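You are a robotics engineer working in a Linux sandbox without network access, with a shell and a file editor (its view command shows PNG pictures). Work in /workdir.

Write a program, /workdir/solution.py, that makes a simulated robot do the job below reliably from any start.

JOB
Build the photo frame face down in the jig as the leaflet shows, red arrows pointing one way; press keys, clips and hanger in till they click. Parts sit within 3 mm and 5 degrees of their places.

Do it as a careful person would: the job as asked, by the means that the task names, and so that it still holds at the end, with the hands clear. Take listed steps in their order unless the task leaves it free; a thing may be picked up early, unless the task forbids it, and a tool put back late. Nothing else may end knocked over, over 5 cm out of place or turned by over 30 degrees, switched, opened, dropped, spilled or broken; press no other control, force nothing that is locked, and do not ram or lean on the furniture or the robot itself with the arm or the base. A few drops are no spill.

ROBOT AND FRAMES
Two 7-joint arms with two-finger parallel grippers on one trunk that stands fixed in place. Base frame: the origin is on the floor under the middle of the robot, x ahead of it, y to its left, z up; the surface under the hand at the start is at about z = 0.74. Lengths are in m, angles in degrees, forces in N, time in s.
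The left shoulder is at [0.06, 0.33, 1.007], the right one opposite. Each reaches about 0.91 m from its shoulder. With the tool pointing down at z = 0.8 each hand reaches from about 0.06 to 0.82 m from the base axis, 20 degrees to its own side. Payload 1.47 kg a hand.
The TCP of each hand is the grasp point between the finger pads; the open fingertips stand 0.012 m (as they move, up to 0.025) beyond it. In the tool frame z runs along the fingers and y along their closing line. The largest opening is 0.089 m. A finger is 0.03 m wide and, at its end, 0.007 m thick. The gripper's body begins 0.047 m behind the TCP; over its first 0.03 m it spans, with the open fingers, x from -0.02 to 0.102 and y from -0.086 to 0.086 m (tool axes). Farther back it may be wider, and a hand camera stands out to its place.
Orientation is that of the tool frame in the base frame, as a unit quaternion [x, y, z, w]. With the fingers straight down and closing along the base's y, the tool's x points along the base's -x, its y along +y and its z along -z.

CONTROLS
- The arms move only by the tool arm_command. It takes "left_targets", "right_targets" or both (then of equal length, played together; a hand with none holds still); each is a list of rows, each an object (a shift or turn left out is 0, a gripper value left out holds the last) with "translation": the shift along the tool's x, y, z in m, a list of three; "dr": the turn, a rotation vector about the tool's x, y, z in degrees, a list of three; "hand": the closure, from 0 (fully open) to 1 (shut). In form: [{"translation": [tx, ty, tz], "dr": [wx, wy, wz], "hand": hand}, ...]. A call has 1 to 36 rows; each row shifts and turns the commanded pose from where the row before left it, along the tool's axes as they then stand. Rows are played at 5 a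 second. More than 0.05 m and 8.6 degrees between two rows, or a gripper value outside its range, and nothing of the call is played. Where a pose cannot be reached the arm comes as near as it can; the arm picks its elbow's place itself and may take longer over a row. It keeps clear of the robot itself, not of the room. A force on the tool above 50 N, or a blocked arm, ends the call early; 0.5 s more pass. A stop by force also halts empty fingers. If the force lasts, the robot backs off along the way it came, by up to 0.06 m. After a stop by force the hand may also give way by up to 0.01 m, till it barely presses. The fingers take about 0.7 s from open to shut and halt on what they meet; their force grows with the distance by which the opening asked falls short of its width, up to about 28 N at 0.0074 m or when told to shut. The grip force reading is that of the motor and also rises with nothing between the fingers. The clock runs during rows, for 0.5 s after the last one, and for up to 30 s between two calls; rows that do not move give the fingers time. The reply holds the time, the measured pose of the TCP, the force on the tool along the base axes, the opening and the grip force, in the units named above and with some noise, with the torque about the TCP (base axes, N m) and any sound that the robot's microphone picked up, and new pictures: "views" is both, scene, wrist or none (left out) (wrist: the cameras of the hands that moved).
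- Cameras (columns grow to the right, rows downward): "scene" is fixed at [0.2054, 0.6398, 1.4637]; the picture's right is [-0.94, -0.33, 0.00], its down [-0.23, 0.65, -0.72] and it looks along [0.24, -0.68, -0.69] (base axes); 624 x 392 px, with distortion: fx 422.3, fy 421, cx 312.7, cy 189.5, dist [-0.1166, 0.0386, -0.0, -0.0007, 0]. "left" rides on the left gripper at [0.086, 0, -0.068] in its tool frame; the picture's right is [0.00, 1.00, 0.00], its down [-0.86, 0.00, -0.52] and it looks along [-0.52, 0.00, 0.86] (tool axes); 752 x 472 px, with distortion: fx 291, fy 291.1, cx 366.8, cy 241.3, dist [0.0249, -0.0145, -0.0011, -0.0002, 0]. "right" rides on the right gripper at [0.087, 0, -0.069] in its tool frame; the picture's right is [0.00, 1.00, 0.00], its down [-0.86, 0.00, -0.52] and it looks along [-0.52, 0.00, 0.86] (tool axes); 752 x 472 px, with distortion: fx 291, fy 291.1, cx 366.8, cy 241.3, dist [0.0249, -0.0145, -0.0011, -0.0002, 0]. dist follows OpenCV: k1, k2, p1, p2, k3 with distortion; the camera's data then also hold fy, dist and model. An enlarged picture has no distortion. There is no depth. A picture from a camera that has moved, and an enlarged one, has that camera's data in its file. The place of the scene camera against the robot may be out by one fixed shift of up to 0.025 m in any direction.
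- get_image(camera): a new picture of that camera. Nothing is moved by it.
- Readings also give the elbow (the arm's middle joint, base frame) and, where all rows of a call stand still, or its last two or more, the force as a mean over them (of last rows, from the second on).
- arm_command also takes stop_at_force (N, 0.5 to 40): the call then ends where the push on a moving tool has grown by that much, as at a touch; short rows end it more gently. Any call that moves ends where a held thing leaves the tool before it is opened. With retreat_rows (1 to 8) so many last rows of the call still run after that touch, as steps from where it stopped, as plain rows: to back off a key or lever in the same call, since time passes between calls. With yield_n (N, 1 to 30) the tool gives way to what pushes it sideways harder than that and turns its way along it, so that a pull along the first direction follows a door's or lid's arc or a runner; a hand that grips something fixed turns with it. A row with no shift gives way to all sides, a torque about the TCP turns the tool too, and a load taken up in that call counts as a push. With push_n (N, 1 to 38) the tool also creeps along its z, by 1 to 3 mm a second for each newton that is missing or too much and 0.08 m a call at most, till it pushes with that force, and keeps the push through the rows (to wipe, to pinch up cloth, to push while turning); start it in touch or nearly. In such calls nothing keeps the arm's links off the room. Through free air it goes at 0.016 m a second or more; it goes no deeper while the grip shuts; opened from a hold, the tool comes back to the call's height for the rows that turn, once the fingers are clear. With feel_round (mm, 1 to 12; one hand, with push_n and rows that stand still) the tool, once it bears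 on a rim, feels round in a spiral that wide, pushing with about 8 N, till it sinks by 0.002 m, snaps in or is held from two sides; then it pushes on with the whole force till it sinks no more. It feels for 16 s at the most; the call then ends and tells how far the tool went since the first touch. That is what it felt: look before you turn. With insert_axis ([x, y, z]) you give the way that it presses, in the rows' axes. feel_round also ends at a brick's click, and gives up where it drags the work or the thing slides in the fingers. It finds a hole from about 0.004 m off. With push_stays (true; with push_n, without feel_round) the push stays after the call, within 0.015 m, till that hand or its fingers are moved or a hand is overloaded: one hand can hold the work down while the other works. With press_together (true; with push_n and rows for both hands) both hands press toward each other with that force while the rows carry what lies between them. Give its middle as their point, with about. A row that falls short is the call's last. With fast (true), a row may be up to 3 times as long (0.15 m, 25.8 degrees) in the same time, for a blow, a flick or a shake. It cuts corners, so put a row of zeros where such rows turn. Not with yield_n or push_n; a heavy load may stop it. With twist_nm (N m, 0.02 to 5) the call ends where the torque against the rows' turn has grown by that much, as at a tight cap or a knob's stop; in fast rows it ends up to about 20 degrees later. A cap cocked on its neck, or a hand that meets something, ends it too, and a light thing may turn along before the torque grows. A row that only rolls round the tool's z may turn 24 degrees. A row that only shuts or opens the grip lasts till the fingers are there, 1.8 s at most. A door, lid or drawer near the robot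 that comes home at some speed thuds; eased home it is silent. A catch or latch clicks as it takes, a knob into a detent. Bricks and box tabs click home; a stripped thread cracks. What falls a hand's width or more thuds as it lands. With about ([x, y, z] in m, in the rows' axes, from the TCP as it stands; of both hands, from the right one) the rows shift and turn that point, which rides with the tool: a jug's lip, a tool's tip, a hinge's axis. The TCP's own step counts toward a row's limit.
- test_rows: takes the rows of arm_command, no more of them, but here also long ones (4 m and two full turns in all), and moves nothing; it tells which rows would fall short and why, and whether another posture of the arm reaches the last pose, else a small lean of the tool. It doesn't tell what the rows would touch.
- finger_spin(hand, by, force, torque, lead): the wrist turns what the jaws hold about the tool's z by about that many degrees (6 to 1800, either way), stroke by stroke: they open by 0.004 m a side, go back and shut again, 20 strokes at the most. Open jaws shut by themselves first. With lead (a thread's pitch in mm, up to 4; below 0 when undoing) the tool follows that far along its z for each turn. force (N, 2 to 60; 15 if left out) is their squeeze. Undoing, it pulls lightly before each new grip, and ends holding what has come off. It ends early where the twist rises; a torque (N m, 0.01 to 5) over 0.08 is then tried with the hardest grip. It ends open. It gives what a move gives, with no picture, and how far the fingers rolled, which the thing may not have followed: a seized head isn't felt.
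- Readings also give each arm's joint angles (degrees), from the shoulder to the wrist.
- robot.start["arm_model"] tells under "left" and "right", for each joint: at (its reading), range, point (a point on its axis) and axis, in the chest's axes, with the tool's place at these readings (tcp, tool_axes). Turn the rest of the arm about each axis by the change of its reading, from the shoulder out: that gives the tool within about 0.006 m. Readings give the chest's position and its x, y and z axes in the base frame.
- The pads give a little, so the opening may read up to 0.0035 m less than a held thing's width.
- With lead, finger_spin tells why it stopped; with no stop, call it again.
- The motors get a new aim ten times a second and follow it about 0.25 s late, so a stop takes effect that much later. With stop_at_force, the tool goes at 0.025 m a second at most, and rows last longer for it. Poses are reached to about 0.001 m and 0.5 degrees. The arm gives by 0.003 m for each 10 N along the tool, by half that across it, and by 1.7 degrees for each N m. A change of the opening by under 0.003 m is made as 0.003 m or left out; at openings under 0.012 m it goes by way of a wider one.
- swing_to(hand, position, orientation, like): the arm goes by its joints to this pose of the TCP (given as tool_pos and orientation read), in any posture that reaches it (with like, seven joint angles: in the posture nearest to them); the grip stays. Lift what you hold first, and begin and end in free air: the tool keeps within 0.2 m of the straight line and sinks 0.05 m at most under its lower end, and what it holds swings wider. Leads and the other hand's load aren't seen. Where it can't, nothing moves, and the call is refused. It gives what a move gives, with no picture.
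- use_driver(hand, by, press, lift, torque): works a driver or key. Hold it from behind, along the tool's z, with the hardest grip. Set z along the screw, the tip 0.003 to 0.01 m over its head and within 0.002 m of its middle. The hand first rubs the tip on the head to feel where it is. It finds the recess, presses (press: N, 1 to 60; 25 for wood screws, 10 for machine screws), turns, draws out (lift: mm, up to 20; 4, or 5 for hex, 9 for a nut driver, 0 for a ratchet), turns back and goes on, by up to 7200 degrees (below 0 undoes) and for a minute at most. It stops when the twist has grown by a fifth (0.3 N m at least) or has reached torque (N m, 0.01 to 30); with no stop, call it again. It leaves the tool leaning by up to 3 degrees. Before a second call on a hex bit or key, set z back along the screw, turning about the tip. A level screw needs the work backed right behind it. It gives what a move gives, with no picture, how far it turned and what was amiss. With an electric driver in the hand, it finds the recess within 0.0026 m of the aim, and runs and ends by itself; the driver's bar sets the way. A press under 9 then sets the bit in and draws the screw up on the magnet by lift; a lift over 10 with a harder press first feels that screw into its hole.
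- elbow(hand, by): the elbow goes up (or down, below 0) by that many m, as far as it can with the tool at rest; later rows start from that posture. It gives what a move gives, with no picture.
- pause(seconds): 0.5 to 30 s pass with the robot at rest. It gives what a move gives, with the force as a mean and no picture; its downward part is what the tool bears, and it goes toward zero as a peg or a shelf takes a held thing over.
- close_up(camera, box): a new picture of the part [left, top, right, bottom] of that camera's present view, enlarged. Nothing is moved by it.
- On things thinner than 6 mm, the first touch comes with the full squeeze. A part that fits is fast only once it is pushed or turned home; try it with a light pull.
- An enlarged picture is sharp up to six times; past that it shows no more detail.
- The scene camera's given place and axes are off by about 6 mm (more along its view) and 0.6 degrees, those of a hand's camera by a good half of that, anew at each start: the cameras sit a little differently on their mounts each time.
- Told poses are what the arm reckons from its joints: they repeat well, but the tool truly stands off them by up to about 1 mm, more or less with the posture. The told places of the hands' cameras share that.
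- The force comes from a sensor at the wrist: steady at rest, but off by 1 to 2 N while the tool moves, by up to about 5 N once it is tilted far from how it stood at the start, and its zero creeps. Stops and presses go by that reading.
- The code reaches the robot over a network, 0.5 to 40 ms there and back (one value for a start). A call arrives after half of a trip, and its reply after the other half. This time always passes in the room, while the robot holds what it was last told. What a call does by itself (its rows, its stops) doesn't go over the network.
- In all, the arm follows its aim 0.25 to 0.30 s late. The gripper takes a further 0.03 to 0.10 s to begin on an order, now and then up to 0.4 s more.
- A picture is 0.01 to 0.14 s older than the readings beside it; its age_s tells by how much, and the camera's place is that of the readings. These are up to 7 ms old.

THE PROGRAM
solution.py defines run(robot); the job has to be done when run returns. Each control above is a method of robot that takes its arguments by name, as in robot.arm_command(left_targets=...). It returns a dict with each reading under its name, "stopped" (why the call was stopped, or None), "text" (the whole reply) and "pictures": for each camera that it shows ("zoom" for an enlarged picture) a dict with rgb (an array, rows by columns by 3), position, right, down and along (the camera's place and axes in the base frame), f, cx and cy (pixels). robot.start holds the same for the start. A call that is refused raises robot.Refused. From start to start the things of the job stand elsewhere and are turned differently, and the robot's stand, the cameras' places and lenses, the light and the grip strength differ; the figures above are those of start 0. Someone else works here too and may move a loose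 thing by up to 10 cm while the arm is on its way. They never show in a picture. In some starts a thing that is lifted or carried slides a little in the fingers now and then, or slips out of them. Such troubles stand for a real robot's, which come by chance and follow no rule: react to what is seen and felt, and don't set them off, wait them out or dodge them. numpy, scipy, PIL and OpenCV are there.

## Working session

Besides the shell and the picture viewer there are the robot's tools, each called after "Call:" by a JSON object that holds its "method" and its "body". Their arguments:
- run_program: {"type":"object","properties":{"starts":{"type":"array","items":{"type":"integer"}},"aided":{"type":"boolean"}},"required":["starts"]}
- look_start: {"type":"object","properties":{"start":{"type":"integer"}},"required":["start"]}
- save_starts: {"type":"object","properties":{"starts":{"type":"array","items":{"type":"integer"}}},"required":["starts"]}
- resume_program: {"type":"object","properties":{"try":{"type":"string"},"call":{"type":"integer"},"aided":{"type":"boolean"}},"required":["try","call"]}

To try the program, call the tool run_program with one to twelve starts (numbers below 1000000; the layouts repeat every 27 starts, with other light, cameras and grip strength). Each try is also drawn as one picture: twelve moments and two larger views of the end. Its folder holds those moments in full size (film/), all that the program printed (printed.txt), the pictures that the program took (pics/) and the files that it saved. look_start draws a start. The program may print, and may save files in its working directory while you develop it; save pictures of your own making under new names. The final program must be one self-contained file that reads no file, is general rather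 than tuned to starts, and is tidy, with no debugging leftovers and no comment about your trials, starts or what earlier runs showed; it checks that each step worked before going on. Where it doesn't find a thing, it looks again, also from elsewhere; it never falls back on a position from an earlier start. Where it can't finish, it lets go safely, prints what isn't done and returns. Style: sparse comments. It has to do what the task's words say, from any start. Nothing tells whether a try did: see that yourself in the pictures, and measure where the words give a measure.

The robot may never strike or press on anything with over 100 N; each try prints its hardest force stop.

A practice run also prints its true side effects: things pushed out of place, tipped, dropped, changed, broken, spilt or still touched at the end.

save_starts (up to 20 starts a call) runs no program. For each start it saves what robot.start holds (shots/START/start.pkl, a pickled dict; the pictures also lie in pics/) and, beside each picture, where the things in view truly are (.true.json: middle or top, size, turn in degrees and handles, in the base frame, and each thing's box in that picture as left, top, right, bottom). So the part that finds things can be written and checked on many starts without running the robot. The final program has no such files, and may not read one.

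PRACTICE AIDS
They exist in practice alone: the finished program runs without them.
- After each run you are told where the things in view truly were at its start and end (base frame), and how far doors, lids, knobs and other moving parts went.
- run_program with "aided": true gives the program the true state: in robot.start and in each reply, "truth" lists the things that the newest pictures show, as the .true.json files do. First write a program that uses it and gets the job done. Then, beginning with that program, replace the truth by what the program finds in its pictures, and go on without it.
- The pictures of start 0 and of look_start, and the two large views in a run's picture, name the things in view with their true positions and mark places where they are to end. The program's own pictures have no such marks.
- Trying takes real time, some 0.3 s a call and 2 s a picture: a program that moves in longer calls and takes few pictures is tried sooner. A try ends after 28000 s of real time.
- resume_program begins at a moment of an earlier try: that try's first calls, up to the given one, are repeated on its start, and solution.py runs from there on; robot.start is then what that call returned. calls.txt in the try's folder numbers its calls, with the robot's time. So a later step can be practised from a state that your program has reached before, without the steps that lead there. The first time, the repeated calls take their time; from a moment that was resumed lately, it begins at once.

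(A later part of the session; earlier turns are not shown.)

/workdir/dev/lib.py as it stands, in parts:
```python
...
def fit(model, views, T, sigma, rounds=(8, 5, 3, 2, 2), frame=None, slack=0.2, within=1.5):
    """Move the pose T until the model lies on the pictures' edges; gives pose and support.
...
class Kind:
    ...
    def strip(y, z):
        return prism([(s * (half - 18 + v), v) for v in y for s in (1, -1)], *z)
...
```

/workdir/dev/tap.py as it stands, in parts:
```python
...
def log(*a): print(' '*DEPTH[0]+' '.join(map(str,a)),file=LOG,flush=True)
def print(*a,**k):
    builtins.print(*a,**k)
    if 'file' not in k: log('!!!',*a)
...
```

Call:
{"method": "run_program", "body": {"starts": [216,218,219,220,227,230,231,235,236,237,238,239]}}

```text
start 216: the program ran to its end; ended at 2487 s after 1429 calls; force stops 0; side effects: none; picture: runs/038_start216/film.png
truly, at the start (base frame, m): short frame rail middle [0.555, 0.155, 0.759], turned 0.0 degrees; long frame rail middle [0.555, 0.083, 0.759], turned 0.0 degrees; short frame rail middle [0.555, 0.227, 0.759], turned 0.0 degrees; long frame rail middle [0.555, 0.299, 0.759], turned 0.0 degrees; small glass pane middle [0.63, -0.297, 0.775], turned 0.0 degrees; mounted photo middle [0.5, -0.297, 0.775], turned 0.0 degrees; photo back middle [0.57, -0.452, 0.776], turned -90.0 degrees; bow tie key middle [0.511, 0.342, 0.755], turned -149.0 degrees; back clip middle [0.334, 0.028, 0.745], turned 136.0 degrees; bow tie key middle [0.377, 0.052, 0.755], turned 134.0 degrees; back clip middle [0.334, -0.396, 0.745], turned -170.0 degrees; bow tie key middle [0.379, 0.261, 0.755], turned -180.0 degrees; back clip middle [0.426, -0.48, 0.754], turned 168.0 degrees; bow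 tie key middle [0.407, 0.323, 0.755], turned -90.0 degrees; back clip middle [0.485, -0.458, 0.754], turned -148.0 degrees; toothed brass hanger middle [0.663, -0.413, 0.754], turned 42.0 degrees
truly, at the end (base frame, m): short frame rail middle [0.636, -0.081, 0.768], turned -90.0 degrees; long frame rail middle [0.546, -0.017, 0.768], turned 0.0 degrees; short frame rail middle [0.457, -0.081, 0.768], turned 90.0 degrees; long frame rail middle [0.546, -0.145, 0.768], turned -180.0 degrees; small glass pane middle [0.547, -0.08, 0.771], turned 90.0 degrees; mounted photo middle [0.546, -0.08, 0.773], turned -90.0 degrees; photo back middle [0.545, -0.08, 0.776], turned -90.0 degrees; bow tie key middle [0.638, -0.014, 0.772], turned -179.0 degrees; back clip middle [0.334, 0.028, 0.745], turned 136.0 degrees; bow tie key middle [0.454, -0.014, 0.772], turned -90.0 degrees; back clip middle [0.334, -0.396, 0.745], turned -170.0 degrees; bow tie key middle [0.639, -0.148, 0.772], turned 90.0 degrees; back clip middle [0.427, -0.48, 0.754], turned 168.0 degrees; back clip middle [0.486, -0.458, 0.754], turned -150.0 degrees; toothed brass hanger middle [0.664, -0.413, 0.754], turned 42.0 degrees; keepsake plate middle [0.383, 0.538, 0.75], turned -90.0 degrees
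Looking again: the work in the jig does not look as it should.
Looking again: the key was the wrong way up.
Looking again: the key was the wrong way up.
Looking again: the key is not seen in the left hand.
Looking again: the key was the wrong way up.
Looking again: the fingers met something on their way.
Looking again: the fingers met something on their way.
Looking again: the back is not home.
Looking again: no way to take the back.
Looking again: no way to take the back.
Looking again: no way to take the back.
Looking again: no way to take the back.
Looking again: no way to take the back.
Looking again: no way to take the back.
Looking again: no way to take the back.
Looking again: no way to take the back.
Looking again: no way to take the back.
Stopped: too many attempts failed.
Not done: back, clip 1, clip 2, clip 3, clip 4, hanger.
calls 1429 pics 210 t 2487 cpu 124 real 2971

start 218: the program ran to its end; ended at 1115 s after 551 calls; force stops 0; side effects: none; picture: runs/038_start218/film.png
truly, at the start (base frame, m): short frame rail middle [0.455, 0.155, 0.759], turned 0.0 degrees; long frame rail middle [0.455, 0.083, 0.759], turned 0.0 degrees; short frame rail middle [0.52, 0.218, 0.759], turned 173.0 degrees; long frame rail middle [0.412, 0.364, 0.759], turned 130.0 degrees; small glass pane middle [0.53, -0.297, 0.775], turned 0.0 degrees; mounted photo middle [0.4, -0.297, 0.775], turned 0.0 degrees; photo back middle [0.47, -0.452, 0.776], turned -90.0 degrees; bow tie key middle [0.336, 0.136, 0.755], turned -129.0 degrees; back clip middle [0.258, -0.034, 0.746], turned -180.0 degrees; bow tie key middle [0.267, 0.36, 0.745], turned -9.0 degrees; back clip middle [0.37, -0.451, 0.754], turned -58.0 degrees; bow tie key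 middle [0.253, 0.267, 0.746], turned 113.0 degrees; back clip middle [0.434, -0.208, 0.754], turned -96.0 degrees; bow tie key middle [0.337, 0.238, 0.755], turned 15.0 degrees; back clip middle [0.301, -0.452, 0.764], turned 20.0 degrees; toothed brass hanger middle [0.247, -0.205, 0.744], turned -125.0 degrees
truly, at the end (base frame, m): short frame rail middle [0.455, 0.155, 0.759], turned 0.0 degrees; long frame rail middle [0.445, -0.145, 0.768], turned 180.0 degrees; short frame rail middle [0.52, 0.218, 0.759], turned 173.0 degrees; long frame rail middle [0.402, 0.195, 0.776], turned 69.0 degrees; small glass pane middle [0.53, -0.297, 0.775], turned 0.0 degrees; mounted photo middle [0.4, -0.297, 0.775], turned 0.0 degrees; photo back middle [0.47, -0.452, 0.776], turned -90.0 degrees; bow tie key middle [0.336, 0.136, 0.755], turned -129.0 degrees; back clip middle [0.258, -0.034, 0.746], turned -180.0 degrees; bow tie key middle [0.267, 0.36, 0.745], turned -9.0 degrees; back clip middle [0.37, -0.451, 0.754], turned -58.0 degrees; back clip middle [0.434, -0.208, 0.754], turned -96.0 degrees; back clip middle [0.301, -0.45, 0.765], turned 20.0 degrees; toothed brass hanger middle [0.247, -0.205, 0.744], turned -125.0 degrees; keepsake plate middle [0.283, 0.538, 0.75], turned -90.0 degrees; keepsake button middle [0.283, 0.438, 0.75], turned -90.0 degrees
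Looking again: the long rail slipped out.
Stopped: no long rail is to be seen.
Not done: long rail 2, short rail 3, short rail 4, key 1, key 2, key 3, key 4, glass, photo, back, clip 1, clip 2, clip 3, clip 4, hanger.
calls 551 pics 140 t 1115 cpu 164 real 1045

start 219: the program ran to its end; ended at 1942 s after 1097 calls; force stops 0; side effects: none; picture: runs/038_start219/film.png
truly, at the start (base frame, m): short frame rail middle [0.605, 0.205, 0.759], turned 0.0 degrees; long frame rail middle [0.605, 0.133, 0.759], turned 0.0 degrees; short frame rail middle [0.605, 0.277, 0.759], turned 0.0 degrees; long frame rail middle [0.638, 0.391, 0.759], turned 179.0 degrees; small glass pane middle [0.68, -0.247, 0.775], turned 0.0 degrees; mounted photo middle [0.55, -0.247, 0.775], turned 0.0 degrees; photo back middle [0.62, -0.402, 0.776], turned -90.0 degrees; bow tie key middle [0.495, 0.257, 0.755], turned 106.0 degrees; back clip middle [0.383, -0.41, 0.745], turned 68.0 degrees; bow tie key middle [0.4, 0.111, 0.746], turned -116.0 degrees; back clip middle [0.471, -0.475, 0.741], turned -105.0 degrees; bow tie key middle [0.686, 0.332, 0.755], turned -81.0 degrees; back clip middle [0.718, -0.415, 0.754], turned 30.0 degrees; bow tie key middle [0.744, 0.135, 0.755], turned -61.0 degrees; back clip middle [0.515, -0.377, 0.754], turned -42.0 degrees; toothed brass hanger middle [0.402, -0.143, 0.75], turned -166.0 degrees
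truly, at the end (base frame, m): short frame rail middle [0.684, -0.031, 0.768], turned -90.0 degrees; long frame rail middle [0.595, -0.095, 0.768], turned -180.0 degrees; short frame rail middle [0.506, -0.032, 0.768], turned 90.0 degrees; long frame rail middle [0.595, 0.033, 0.768], turned 0.0 degrees; small glass pane middle [0.595, -0.031, 0.771], turned 90.0 degrees; mounted photo middle [0.595, -0.031, 0.773], turned -90.0 degrees; photo back middle [0.595, -0.031, 0.776], turned -90.0 degrees; bow tie key middle [0.687, 0.036, 0.772], turned 1.0 degrees; back clip middle [0.674, -0.031, 0.78], turned -90.0 degrees; bow tie key middle [0.503, 0.035, 0.772], turned -90.0 degrees; back clip middle [0.516, -0.032, 0.78], turned 90.0 degrees; bow tie key middle [0.503, -0.099, 0.772], turned 179.0 degrees; back clip middle [0.595, 0.023, 0.78], turned 0.0 degrees; back clip middle [0.595, -0.085, 0.78], turned 180.0 degrees; toothed brass hanger middle [0.645, -0.03, 0.779], turned -89.0 degrees; keepsake button middle [0.433, 0.488, 0.75], turned -90.0 degrees
Looking again: the fingers did not close on the short rail.
The frame is built.
calls 1093 pics 165 t 1942 cpu 130 real 2269

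start 220: the program ran to its end; ended at 2249 s after 1278 calls; force stops 0; side effects: none; picture: runs/038_start220/film.png
truly, at the start (base frame, m): short frame rail middle [0.655, 0.255, 0.759], turned 0.0 degrees; long frame rail middle [0.655, 0.183, 0.759], turned 0.0 degrees; short frame rail middle [0.615, 0.322, 0.759], turned 11.0 degrees; long frame rail middle [0.548, 0.433, 0.759], turned -172.0 degrees; small glass pane middle [0.73, -0.197, 0.775], turned 0.0 degrees; mounted photo middle [0.6, -0.197, 0.775], turned 0.0 degrees; photo back middle [0.67, -0.352, 0.776], turned -90.0 degrees; bow tie key middle [0.453, 0.13, 0.745], turned -77.0 degrees; back clip middle [0.538, -0.306, 0.754], turned -25.0 degrees; bow tie key middle [0.48, 0.191, 0.755], turned 60.0 degrees; back clip middle [0.453, 0.016, 0.745], turned -65.0 degrees; bow tie key middle [0.518, 0.254, 0.755], turned 127.0 degrees; back clip middle [0.561, -0.398, 0.754], turned -63.0 degrees; bow tie key middle [0.765, 0.236, 0.755], turned -144.0 degrees; back clip middle [0.453, -0.072, 0.748], turned 166.0 degrees; toothed brass hanger middle [0.667, -0.234, 0.754], turned 76.0 degrees
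truly, at the end (base frame, m): short frame rail middle [0.735, 0.018, 0.768], turned -90.0 degrees; long frame rail middle [0.645, -0.046, 0.768], turned 180.0 degrees; short frame rail middle [0.556, 0.019, 0.768], turned 90.0 degrees; long frame rail middle [0.646, 0.083, 0.768], turned 0.0 degrees; small glass pane middle [0.645, 0.019, 0.771], turned 90.0 degrees; mounted photo middle [0.644, 0.018, 0.773], turned -90.0 degrees; photo back middle [0.646, 0.017, 0.776], turned -90.0 degrees; bow tie key middle [0.554, 0.086, 0.772], turned 90.0 degrees; back clip middle [0.725, 0.018, 0.78], turned -91.0 degrees; bow tie key middle [0.553, -0.048, 0.772], turned 1.0 degrees; back clip middle [0.646, 0.073, 0.78], turned 0.0 degrees; bow tie key middle [0.738, 0.085, 0.772], turned -180.0 degrees; back clip middle [0.566, 0.019, 0.78], turned 89.0 degrees; back clip middle [0.646, -0.036, 0.78], turned 180.0 degrees; toothed brass hanger middle [0.696, 0.017, 0.779], turned -89.0 degrees; keepsake button middle [0.483, 0.538, 0.75], turned -90.0 degrees
Looking again: the key was the wrong way up.
The frame is built.
calls 1273 pics 176 t 2249 cpu 100 real 2749

start 227: the program ran to its end; ended at 1940 s after 1106 calls; force stops 0; side effects: none; picture: runs/038_start227/film.png
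truly, at the start (base frame, m): short frame rail middle [0.505, 0.205, 0.759], turned 0.0 degrees; long frame rail middle [0.505, 0.133, 0.759], turned 0.0 degrees; short frame rail middle [0.505, 0.277, 0.759], turned 0.0 degrees; long frame rail middle [0.505, 0.349, 0.759], turned 0.0 degrees; small glass pane middle [0.58, -0.247, 0.775], turned 0.0 degrees; mounted photo middle [0.45, -0.247, 0.775], turned 0.0 degrees; photo back middle [0.52, -0.402, 0.776], turned -90.0 degrees; bow tie key middle [0.499, 0.413, 0.746], turned 76.0 degrees; back clip middle [0.304, -0.379, 0.745], turned -162.0 degrees; bow tie key middle [0.395, 0.262, 0.755], turned -167.0 degrees; back clip middle [0.287, -0.213, 0.745], turned 72.0 degrees; bow tie key middle [0.316, -0.017, 0.755], turned 48.0 degrees; back clip middle [0.409, -0.363, 0.754], turned 94.0 degrees; bow tie key middle [0.337, 0.337, 0.755], turned -83.0 degrees; back clip middle [0.567, -0.492, 0.745], turned 56.0 degrees; toothed brass hanger middle [0.465, -0.478, 0.745], turned 13.0 degrees
truly, at the end (base frame, m): short frame rail middle [0.585, -0.031, 0.768], turned -90.0 degrees; long frame rail middle [0.496, -0.096, 0.768], turned -180.0 degrees; short frame rail middle [0.407, -0.032, 0.768], turned 90.0 degrees; long frame rail middle [0.496, 0.033, 0.768], turned 0.0 degrees; small glass pane middle [0.497, -0.033, 0.771], turned 90.0 degrees; mounted photo middle [0.496, -0.031, 0.773], turned -90.0 degrees; photo back middle [0.496, -0.032, 0.776], turned -90.0 degrees; bow tie key middle [0.403, 0.035, 0.772], turned 90.0 degrees; back clip middle [0.575, -0.031, 0.78], turned -90.0 degrees; bow tie key middle [0.588, 0.036, 0.772], turned -178.0 degrees; back clip middle [0.496, -0.086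, 0.78], turned -180.0 degrees; bow tie key middle [0.588, -0.098, 0.772], turned 89.0 degrees; back clip middle [0.496, 0.023, 0.78], turned 0.0 degrees; back clip middle [0.417, -0.031, 0.78], turned 90.0 degrees; toothed brass hanger middle [0.546, -0.032, 0.779], turned 90.0 degrees; keepsake button middle [0.333, 0.488, 0.75], turned -90.0 degrees
The frame is built.
calls 1106 pics 159 t 1940 cpu 109 real 2213

start 230: the program ran to its end; ended at 2180 s after 1298 calls; force stops 0; side effects: none; picture: runs/038_start230/film.png
truly, at the start (base frame, m): short frame rail middle [0.555, 0.205, 0.759], turned 0.0 degrees; long frame rail middle [0.494, 0.102, 0.759], turned 176.0 degrees; short frame rail middle [0.555, 0.277, 0.759], turned 0.0 degrees; long frame rail middle [0.555, 0.349, 0.759], turned 0.0 degrees; small glass pane middle [0.63, -0.247, 0.775], turned 0.0 degrees; mounted photo middle [0.5, -0.247, 0.775], turned 0.0 degrees; photo back middle [0.57, -0.402, 0.776], turned -90.0 degrees; bow tie key middle [0.414, 0.19, 0.755], turned 28.0 degrees; back clip middle [0.559, -0.154, 0.754], turned 107.0 degrees; bow tie key middle [0.66, 0.253, 0.755], turned 96.0 degrees; back clip middle [0.439, -0.35, 0.754], turned 153.0 degrees; bow tie key middle [0.506, 0.421, 0.746], turned -9.0 degrees; back clip middle [0.362, -0.488, 0.745], turned -122.0 degrees; bow tie key middle [0.387, 0.412, 0.745], turned -14.0 degrees; back clip middle [0.438, -0.414, 0.754], turned 86.0 degrees; toothed brass hanger middle [0.357, -0.16, 0.75], turned -168.0 degrees
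truly, at the end (base frame, m): short frame rail middle [0.635, -0.031, 0.768], turned -90.0 degrees; long frame rail middle [0.546, -0.095, 0.768], turned 180.0 degrees; short frame rail middle [0.457, -0.031, 0.768], turned 90.0 degrees; long frame rail middle [0.546, 0.033, 0.768], turned 0.0 degrees; small glass pane middle [0.547, -0.03, 0.771], turned 90.0 degrees; mounted photo middle [0.545, -0.03, 0.773], turned -90.0 degrees; photo back middle [0.547, -0.03, 0.776], turned -90.0 degrees; bow tie key middle [0.638, 0.036, 0.772], turned 1.0 degrees; back clip middle [0.546, -0.085, 0.78], turned 180.0 degrees; bow tie key middle [0.638, -0.098, 0.772], turned 90.0 degrees; back clip middle [0.546, 0.023, 0.78], turned 0.0 degrees; bow tie key middle [0.454, 0.036, 0.772], turned 90.0 degrees; back clip middle [0.467, -0.031, 0.78], turned 90.0 degrees; bow tie key middle [0.454, -0.098, 0.772], turned -179.0 degrees; back clip middle [0.625, -0.031, 0.78], turned -90.0 degrees; toothed brass hanger middle [0.597, -0.03, 0.779], turned -90.0 degrees
Looking again: the key was the wrong way up.
Looking again: the key was the wrong way up.
The frame is built.
calls 1298 pics 180 t 2180 cpu 64 real 2589

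start 231: the program ran to its end; ended at 3110 s after 1728 calls; force stops 0; side effects: none; picture: runs/038_start231/film.png
truly, at the start (base frame, m): short frame rail middle [0.455, 0.205, 0.759], turned 0.0 degrees; long frame rail middle [0.436, 0.141, 0.759], turned 9.0 degrees; short frame rail middle [0.455, 0.277, 0.759], turned 0.0 degrees; long frame rail middle [0.374, 0.381, 0.759], turned -7.0 degrees; small glass pane middle [0.53, -0.247, 0.775], turned 0.0 degrees; mounted photo middle [0.4, -0.247, 0.775], turned 0.0 degrees; photo back middle [0.47, -0.402, 0.776], turned -90.0 degrees; bow tie key middle [0.343, 0.262, 0.755], turned 85.0 degrees; back clip middle [0.258, -0.059, 0.745], turned -140.0 degrees; bow tie key middle [0.254, 0.169, 0.745], turned 167.0 degrees; back clip middle [0.484, -0.338, 0.754], turned 174.0 degrees; bow tie key middle [0.249, 0.103, 0.748], turned -102.0 degrees; back clip middle [0.464, -0.237, 0.754], turned 46.0 degrees; bow tie key middle [0.287, -0.006, 0.755], turned 175.0 degrees; back clip middle [0.425, -0.157, 0.754], turned -63.0 degrees; toothed brass hanger middle [0.339, -0.343, 0.754], turned 93.0 degrees
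truly, at the end (base frame, m): short frame rail middle [0.535, -0.032, 0.768], turned -90.0 degrees; long frame rail middle [0.446, -0.096, 0.768], turned 180.0 degrees; short frame rail middle [0.357, -0.032, 0.768], turned 90.0 degrees; long frame rail middle [0.446, 0.032, 0.768], turned 0.0 degrees; small glass pane middle [0.446, -0.033, 0.771], turned 90.0 degrees; mounted photo middle [0.446, -0.032, 0.773], turned -90.0 degrees; photo back middle [0.445, -0.031, 0.776], turned -90.0 degrees; bow tie key middle [0.538, 0.035, 0.772], turned -180.0 degrees; back clip middle [0.446, 0.022, 0.78], turned 0.0 degrees; bow tie key middle [0.354, 0.035, 0.772], turned -91.0 degrees; back clip middle [0.367, -0.032, 0.78], turned 90.0 degrees; bow tie key middle [0.354, -0.099, 0.772], turned -179.0 degrees; back clip middle [0.525, -0.032, 0.78], turned -90.0 degrees; bow tie key middle [0.538, -0.099, 0.772], turned -90.0 degrees; back clip middle [0.446, -0.086, 0.78], turned 180.0 degrees; toothed brass hanger middle [0.495, -0.031, 0.779], turned 90.0 degrees
Looking again: the key was the wrong way up.
Looking again: the fingers did not close on the key.
Looking again: the key was the wrong way up.
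Looking again: the fingers did not close on the key.
Looking again: the key was the wrong way up.
Looking again: the key was the wrong way up.
Looking again: the key was the wrong way up.
The frame is built.
calls 1728 pics 247 t 3110 cpu 142 real 3534

start 235: the program ran to its end; ended at 2489 s after 1474 calls; force stops 0; side effects: none; picture: runs/038_start235/film.png
truly, at the start (base frame, m): short frame rail middle [0.655, 0.255, 0.759], turned 0.0 degrees; long frame rail middle [0.655, 0.183, 0.759], turned 0.0 degrees; short frame rail middle [0.655, 0.327, 0.759], turned 0.0 degrees; long frame rail middle [0.655, 0.399, 0.759], turned 0.0 degrees; small glass pane middle [0.73, -0.197, 0.775], turned 0.0 degrees; mounted photo middle [0.6, -0.197, 0.775], turned 0.0 degrees; photo back middle [0.67, -0.352, 0.776], turned -90.0 degrees; bow tie key middle [0.478, 0.071, 0.755], turned 38.0 degrees; back clip middle [0.785, -0.105, 0.754], turned -67.0 degrees; bow tie key middle [0.694, 0.444, 0.755], turned 56.0 degrees; back clip middle [0.514, -0.323, 0.754], turned -123.0 degrees; bow tie key middle [0.451, 0.429, 0.745], turned -70.0 degrees; back clip middle [0.581, -0.372, 0.754], turned -20.0 degrees; bow tie key middle [0.539, 0.46, 0.746], turned -168.0 degrees; back clip middle [0.678, -0.293, 0.754], turned -111.0 degrees; toothed brass hanger middle [0.495, -0.4, 0.753], turned 119.0 degrees
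truly, at the end (base frame, m): short frame rail middle [0.734, 0.018, 0.768], turned -90.0 degrees; long frame rail middle [0.645, -0.047, 0.768], turned 180.0 degrees; short frame rail middle [0.556, 0.018, 0.768], turned 90.0 degrees; long frame rail middle [0.645, 0.082, 0.768], turned 0.0 degrees; mounted photo middle [0.645, 0.017, 0.773], turned -90.0 degrees; photo back middle [0.646, 0.017, 0.776], turned -90.0 degrees; bow tie key middle [0.737, -0.049, 0.772], turned 90.0 degrees; back clip middle [0.644, 0.072, 0.78], turned -1.0 degrees; bow tie key middle [0.737, 0.085, 0.772], turned 0.0 degrees; back clip middle [0.724, 0.018, 0.78], turned -91.0 degrees; bow tie key middle [0.553, -0.05, 0.772], turned -1.0 degrees; back clip middle [0.566, 0.018, 0.78], turned 90.0 degrees; bow tie key middle [0.553, 0.085, 0.772], turned 90.0 degrees; back clip middle [0.645, -0.037, 0.78], turned -180.0 degrees; toothed brass hanger middle [0.696, 0.017, 0.779], turned 90.0 degrees; keepsake button middle [0.483, 0.538, 0.75], turned -90.0 degrees
Looking again: the key was the wrong way up.
Looking again: the fingers did not close on the clip.
Looking again: the fingers did not close on the clip.
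Looking again: the hanger does not go in.
The frame is built.
calls 1465 pics 190 t 2489 cpu 103 real 3219

start 236: the program ran to its end; ended at 2515 s after 1406 calls; force stops 0; side effects: none; picture: runs/038_start236/film.png
truly, at the start (base frame, m): short frame rail middle [0.405, 0.205, 0.759], turned 0.0 degrees; long frame rail middle [0.405, 0.133, 0.759], turned 0.0 degrees; short frame rail middle [0.405, 0.277, 0.759], turned 0.0 degrees; long frame rail middle [0.475, 0.364, 0.759], turned -164.0 degrees; small glass pane middle [0.48, -0.247, 0.775], turned 0.0 degrees; mounted photo middle [0.35, -0.247, 0.775], turned 0.0 degrees; photo back middle [0.42, -0.402, 0.776], turned -90.0 degrees; bow tie key middle [0.32, 0.346, 0.755], turned -63.0 degrees; back clip middle [0.341, -0.472, 0.748], turned -92.0 degrees; bow tie key middle [0.189, 0.177, 0.745], turned -144.0 degrees; back clip middle [0.204, -0.068, 0.745], turned -58.0 degrees; bow tie key middle [0.296, 0.275, 0.755], turned -120.0 degrees; bow tie key middle [0.444, 0.092, 0.755], turned -178.0 degrees; back clip middle [0.291, -0.399, 0.754], turned -143.0 degrees; toothed brass hanger middle [0.255, -0.412, 0.761], turned -90.0 degrees; joining jig middle [0.395, -0.032, 0.76], turned -90.0 degrees
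truly, at the end (base frame, m): short frame rail middle [0.306, -0.033, 0.768], turned 90.0 degrees; long frame rail middle [0.395, -0.097, 0.768], turned -180.0 degrees; short frame rail middle [0.484, -0.032, 0.768], turned -90.0 degrees; long frame rail middle [0.395, 0.032, 0.768], turned 0.0 degrees; small glass pane middle [0.395, -0.032, 0.771], turned 90.0 degrees; mounted photo middle [0.395, -0.032, 0.773], turned -90.0 degrees; photo back middle [0.395, -0.032, 0.776], turned -90.0 degrees; back clip middle [0.395, -0.087, 0.78], turned -180.0 degrees; bow tie key middle [0.303, 0.034, 0.772], turned -90.0 degrees; back clip middle [0.395, 0.022, 0.78], turned 0.0 degrees; bow tie key middle [0.487, 0.035, 0.772], turned 179.0 degrees; back clip middle [0.316, -0.033, 0.78], turned 90.0 degrees; bow tie key middle [0.487, -0.099, 0.772], turned 89.0 degrees; back clip middle [0.474, -0.032, 0.78], turned -90.0 degrees; toothed brass hanger middle [0.445, -0.032, 0.779], turned -90.0 degrees; keepsake button middle [0.233, 0.488, 0.75], turned -90.0 degrees
Looking again: the fingers met something on their way.
Looking again: the key was the wrong way up.
The frame is built.
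calls 1406 pics 196 t 2515 cpu 169 real 2920

start 237: the program ran to its end; ended at 1855 s after 1073 calls; force stops 0; side effects: none; picture: runs/038_start237/film.png
truly, at the start (base frame, m): short frame rail middle [0.505, 0.205, 0.759], turned 0.0 degrees; long frame rail middle [0.505, 0.133, 0.759], turned 0.0 degrees; short frame rail middle [0.505, 0.277, 0.759], turned 0.0 degrees; long frame rail middle [0.477, 0.414, 0.752], turned -180.0 degrees; small glass pane middle [0.58, -0.247, 0.775], turned 0.0 degrees; mounted photo middle [0.45, -0.247, 0.775], turned 0.0 degrees; photo back middle [0.52, -0.402, 0.776], turned -90.0 degrees; bow tie key middle [0.322, 0.011, 0.755], turned 101.0 degrees; back clip middle [0.421, -0.336, 0.754], turned 32.0 degrees; bow tie key middle [0.305, 0.274, 0.746], turned 20.0 degrees; back clip middle [0.353, -0.173, 0.76], turned -8.0 degrees; bow tie key middle [0.349, 0.183, 0.755], turned -98.0 degrees; back clip middle [0.659, -0.315, 0.745], turned 118.0 degrees; bow tie key middle [0.63, 0.234, 0.755], turned 55.0 degrees; back clip middle [0.416, -0.453, 0.754], turned 34.0 degrees; toothed brass hanger middle [0.566, -0.151, 0.754], turned 5.0 degrees
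truly, at the end (base frame, m): short frame rail middle [0.585, -0.033, 0.768], turned -90.0 degrees; long frame rail middle [0.496, -0.097, 0.768], turned 180.0 degrees; short frame rail middle [0.407, -0.032, 0.768], turned 90.0 degrees; long frame rail middle [0.497, 0.031, 0.768], turned 0.0 degrees; small glass pane middle [0.497, -0.033, 0.771], turned -90.0 degrees; mounted photo middle [0.496, -0.032, 0.773], turned -90.0 degrees; photo back middle [0.497, -0.033, 0.776], turned -90.0 degrees; bow tie key middle [0.588, -0.1, 0.772], turned -90.0 degrees; back clip middle [0.496, 0.021, 0.78], turned 0.0 degrees; bow tie key middle [0.404, 0.035, 0.772], turned 89.0 degrees; back clip middle [0.496, -0.087, 0.78], turned 179.0 degrees; bow tie key middle [0.404, -0.1, 0.772], turned 0.0 degrees; back clip middle [0.575, -0.033, 0.78], turned -90.0 degrees; bow tie key middle [0.589, 0.034, 0.772], turned 1.0 degrees; back clip middle [0.417, -0.032, 0.78], turned 90.0 degrees; toothed brass hanger middle [0.547, -0.033, 0.779], turned -90.0 degrees
The frame is built.
calls 1073 pics 160 t 1855 cpu 89 real 2152

start 238: the program ran to its end; ended at 2051 s after 1155 calls; force stops 0; side effects: none; picture: runs/038_start238/film.png
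truly, at the start (base frame, m): short frame rail middle [0.655, 0.255, 0.759], turned 0.0 degrees; long frame rail middle [0.672, 0.177, 0.759], turned -16.0 degrees; short frame rail middle [0.655, 0.327, 0.759], turned 0.0 degrees; long frame rail middle [0.678, 0.4, 0.759], turned -6.0 degrees; small glass pane middle [0.73, -0.197, 0.775], turned 0.0 degrees; mounted photo middle [0.6, -0.197, 0.775], turned 0.0 degrees; photo back middle [0.67, -0.352, 0.776], turned -90.0 degrees; bow tie key middle [0.489, 0.36, 0.755], turned 80.0 degrees; back clip middle [0.54, -0.155, 0.754], turned 171.0 degrees; bow tie key middle [0.512, 0.166, 0.755], turned 27.0 degrees; back clip middle [0.458, -0.359, 0.75], turned -177.0 degrees; bow tie key middle [0.515, 0.46, 0.748], turned -163.0 degrees; back clip middle [0.441, -0.111, 0.745], turned 178.0 degrees; bow tie key middle [0.494, 0.216, 0.755], turned -7.0 degrees; toothed brass hanger middle [0.453, -0.059, 0.745], turned 81.0 degrees; photo frame job board middle [0.63, 0.018, 0.757], turned -90.0 degrees
truly, at the end (base frame, m): short frame rail middle [0.555, 0.017, 0.768], turned 90.0 degrees; long frame rail middle [0.644, -0.047, 0.768], turned 180.0 degrees; short frame rail middle [0.733, 0.017, 0.768], turned -90.0 degrees; long frame rail middle [0.644, 0.081, 0.768], turned 0.0 degrees; small glass pane middle [0.643, 0.018, 0.771], turned 90.0 degrees; mounted photo middle [0.645, 0.017, 0.773], turned -90.0 degrees; photo back middle [0.645, 0.016, 0.776], turned -90.0 degrees; bow tie key middle [0.552, -0.05, 0.772], turned 0.0 degrees; back clip middle [0.644, 0.071, 0.78], turned 0.0 degrees; bow tie key middle [0.736, -0.05, 0.772], turned 88.0 degrees; back clip middle [0.565, 0.017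, 0.78], turned 90.0 degrees; bow tie key middle [0.552, 0.084, 0.772], turned 91.0 degrees; back clip middle [0.723, 0.017, 0.78], turned -90.0 degrees; bow tie key middle [0.736, 0.084, 0.772], turned 2.0 degrees; back clip middle [0.644, -0.037, 0.78], turned -180.0 degrees; toothed brass hanger middle [0.695, 0.016, 0.779], turned 90.0 degrees
Looking again: the fingers did not close on the short rail.
The frame is built.
calls 1151 pics 167 t 2051 cpu 112 real 2336

start 239: the program ran to its end; ended at 2637 s after 1524 calls; force stops 0; side effects: none; picture: runs/038_start239/film.png
truly, at the start (base frame, m): short frame rail middle [0.455, 0.155, 0.759], turned 0.0 degrees; long frame rail middle [0.245, 0.013, 0.75], turned 90.0 degrees; short frame rail middle [0.501, 0.226, 0.759], turned 16.0 degrees; long frame rail middle [0.455, 0.299, 0.759], turned 0.0 degrees; small glass pane middle [0.53, -0.297, 0.775], turned 0.0 degrees; mounted photo middle [0.4, -0.297, 0.775], turned 0.0 degrees; photo back middle [0.47, -0.452, 0.776], turned -90.0 degrees; bow tie key middle [0.255, 0.288, 0.746], turned -69.0 degrees; back clip middle [0.618, -0.354, 0.745], turned -157.0 degrees; bow tie key middle [0.394, 0.07, 0.755], turned -149.0 degrees; back clip middle [0.323, -0.373, 0.761], turned 101.0 degrees; bow tie key middle [0.583, 0.102, 0.755], turned 16.0 degrees; back clip middle [0.47, -0.267, 0.754], turned -151.0 degrees; bow tie key middle [0.456, 0.092, 0.755], turned -91.0 degrees; back clip middle [0.554, -0.39, 0.754], turned -101.0 degrees; toothed brass hanger middle [0.374, -0.399, 0.754], turned -53.0 degrees
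truly, at the end (base frame, m): short frame rail middle [0.533, -0.084, 0.768], turned -90.0 degrees; long frame rail middle [0.444, -0.147, 0.768], turned 180.0 degrees; short frame rail middle [0.355, -0.082, 0.768], turned 90.0 degrees; long frame rail middle [0.444, -0.019, 0.768], turned 0.0 degrees; small glass pane middle [0.444, -0.083, 0.771], turned 90.0 degrees; mounted photo middle [0.445, -0.083, 0.773], turned -90.0 degrees; photo back middle [0.445, -0.082, 0.776], turned -90.0 degrees; bow tie key middle [0.352, -0.015, 0.772], turned -90.0 degrees; back clip middle [0.523, -0.084, 0.78], turned -90.0 degrees; bow tie key middle [0.352, -0.15, 0.772], turned -180.0 degrees; back clip middle [0.444, -0.029, 0.78], turned 0.0 degrees; bow tie key middle [0.537, -0.016, 0.772], turned 180.0 degrees; back clip middle [0.444, -0.137, 0.78], turned 180.0 degrees; bow tie key middle [0.536, -0.151, 0.772], turned 89.0 degrees; back clip middle [0.365, -0.082, 0.78], turned 90.0 degrees; toothed brass hanger middle [0.495, -0.082, 0.779], turned 89.0 degrees
Looking again: the short rail does not go in.
Looking again: the fingers met something on their way.
Looking again: the clip was stuck.
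Looking again: the clip slipped out.
Looking again: the clip slipped out.
Looking again: the clip slipped out.
The frame is built.
calls 1524 pics 222 t 2637 cpu 149 real 3305
```

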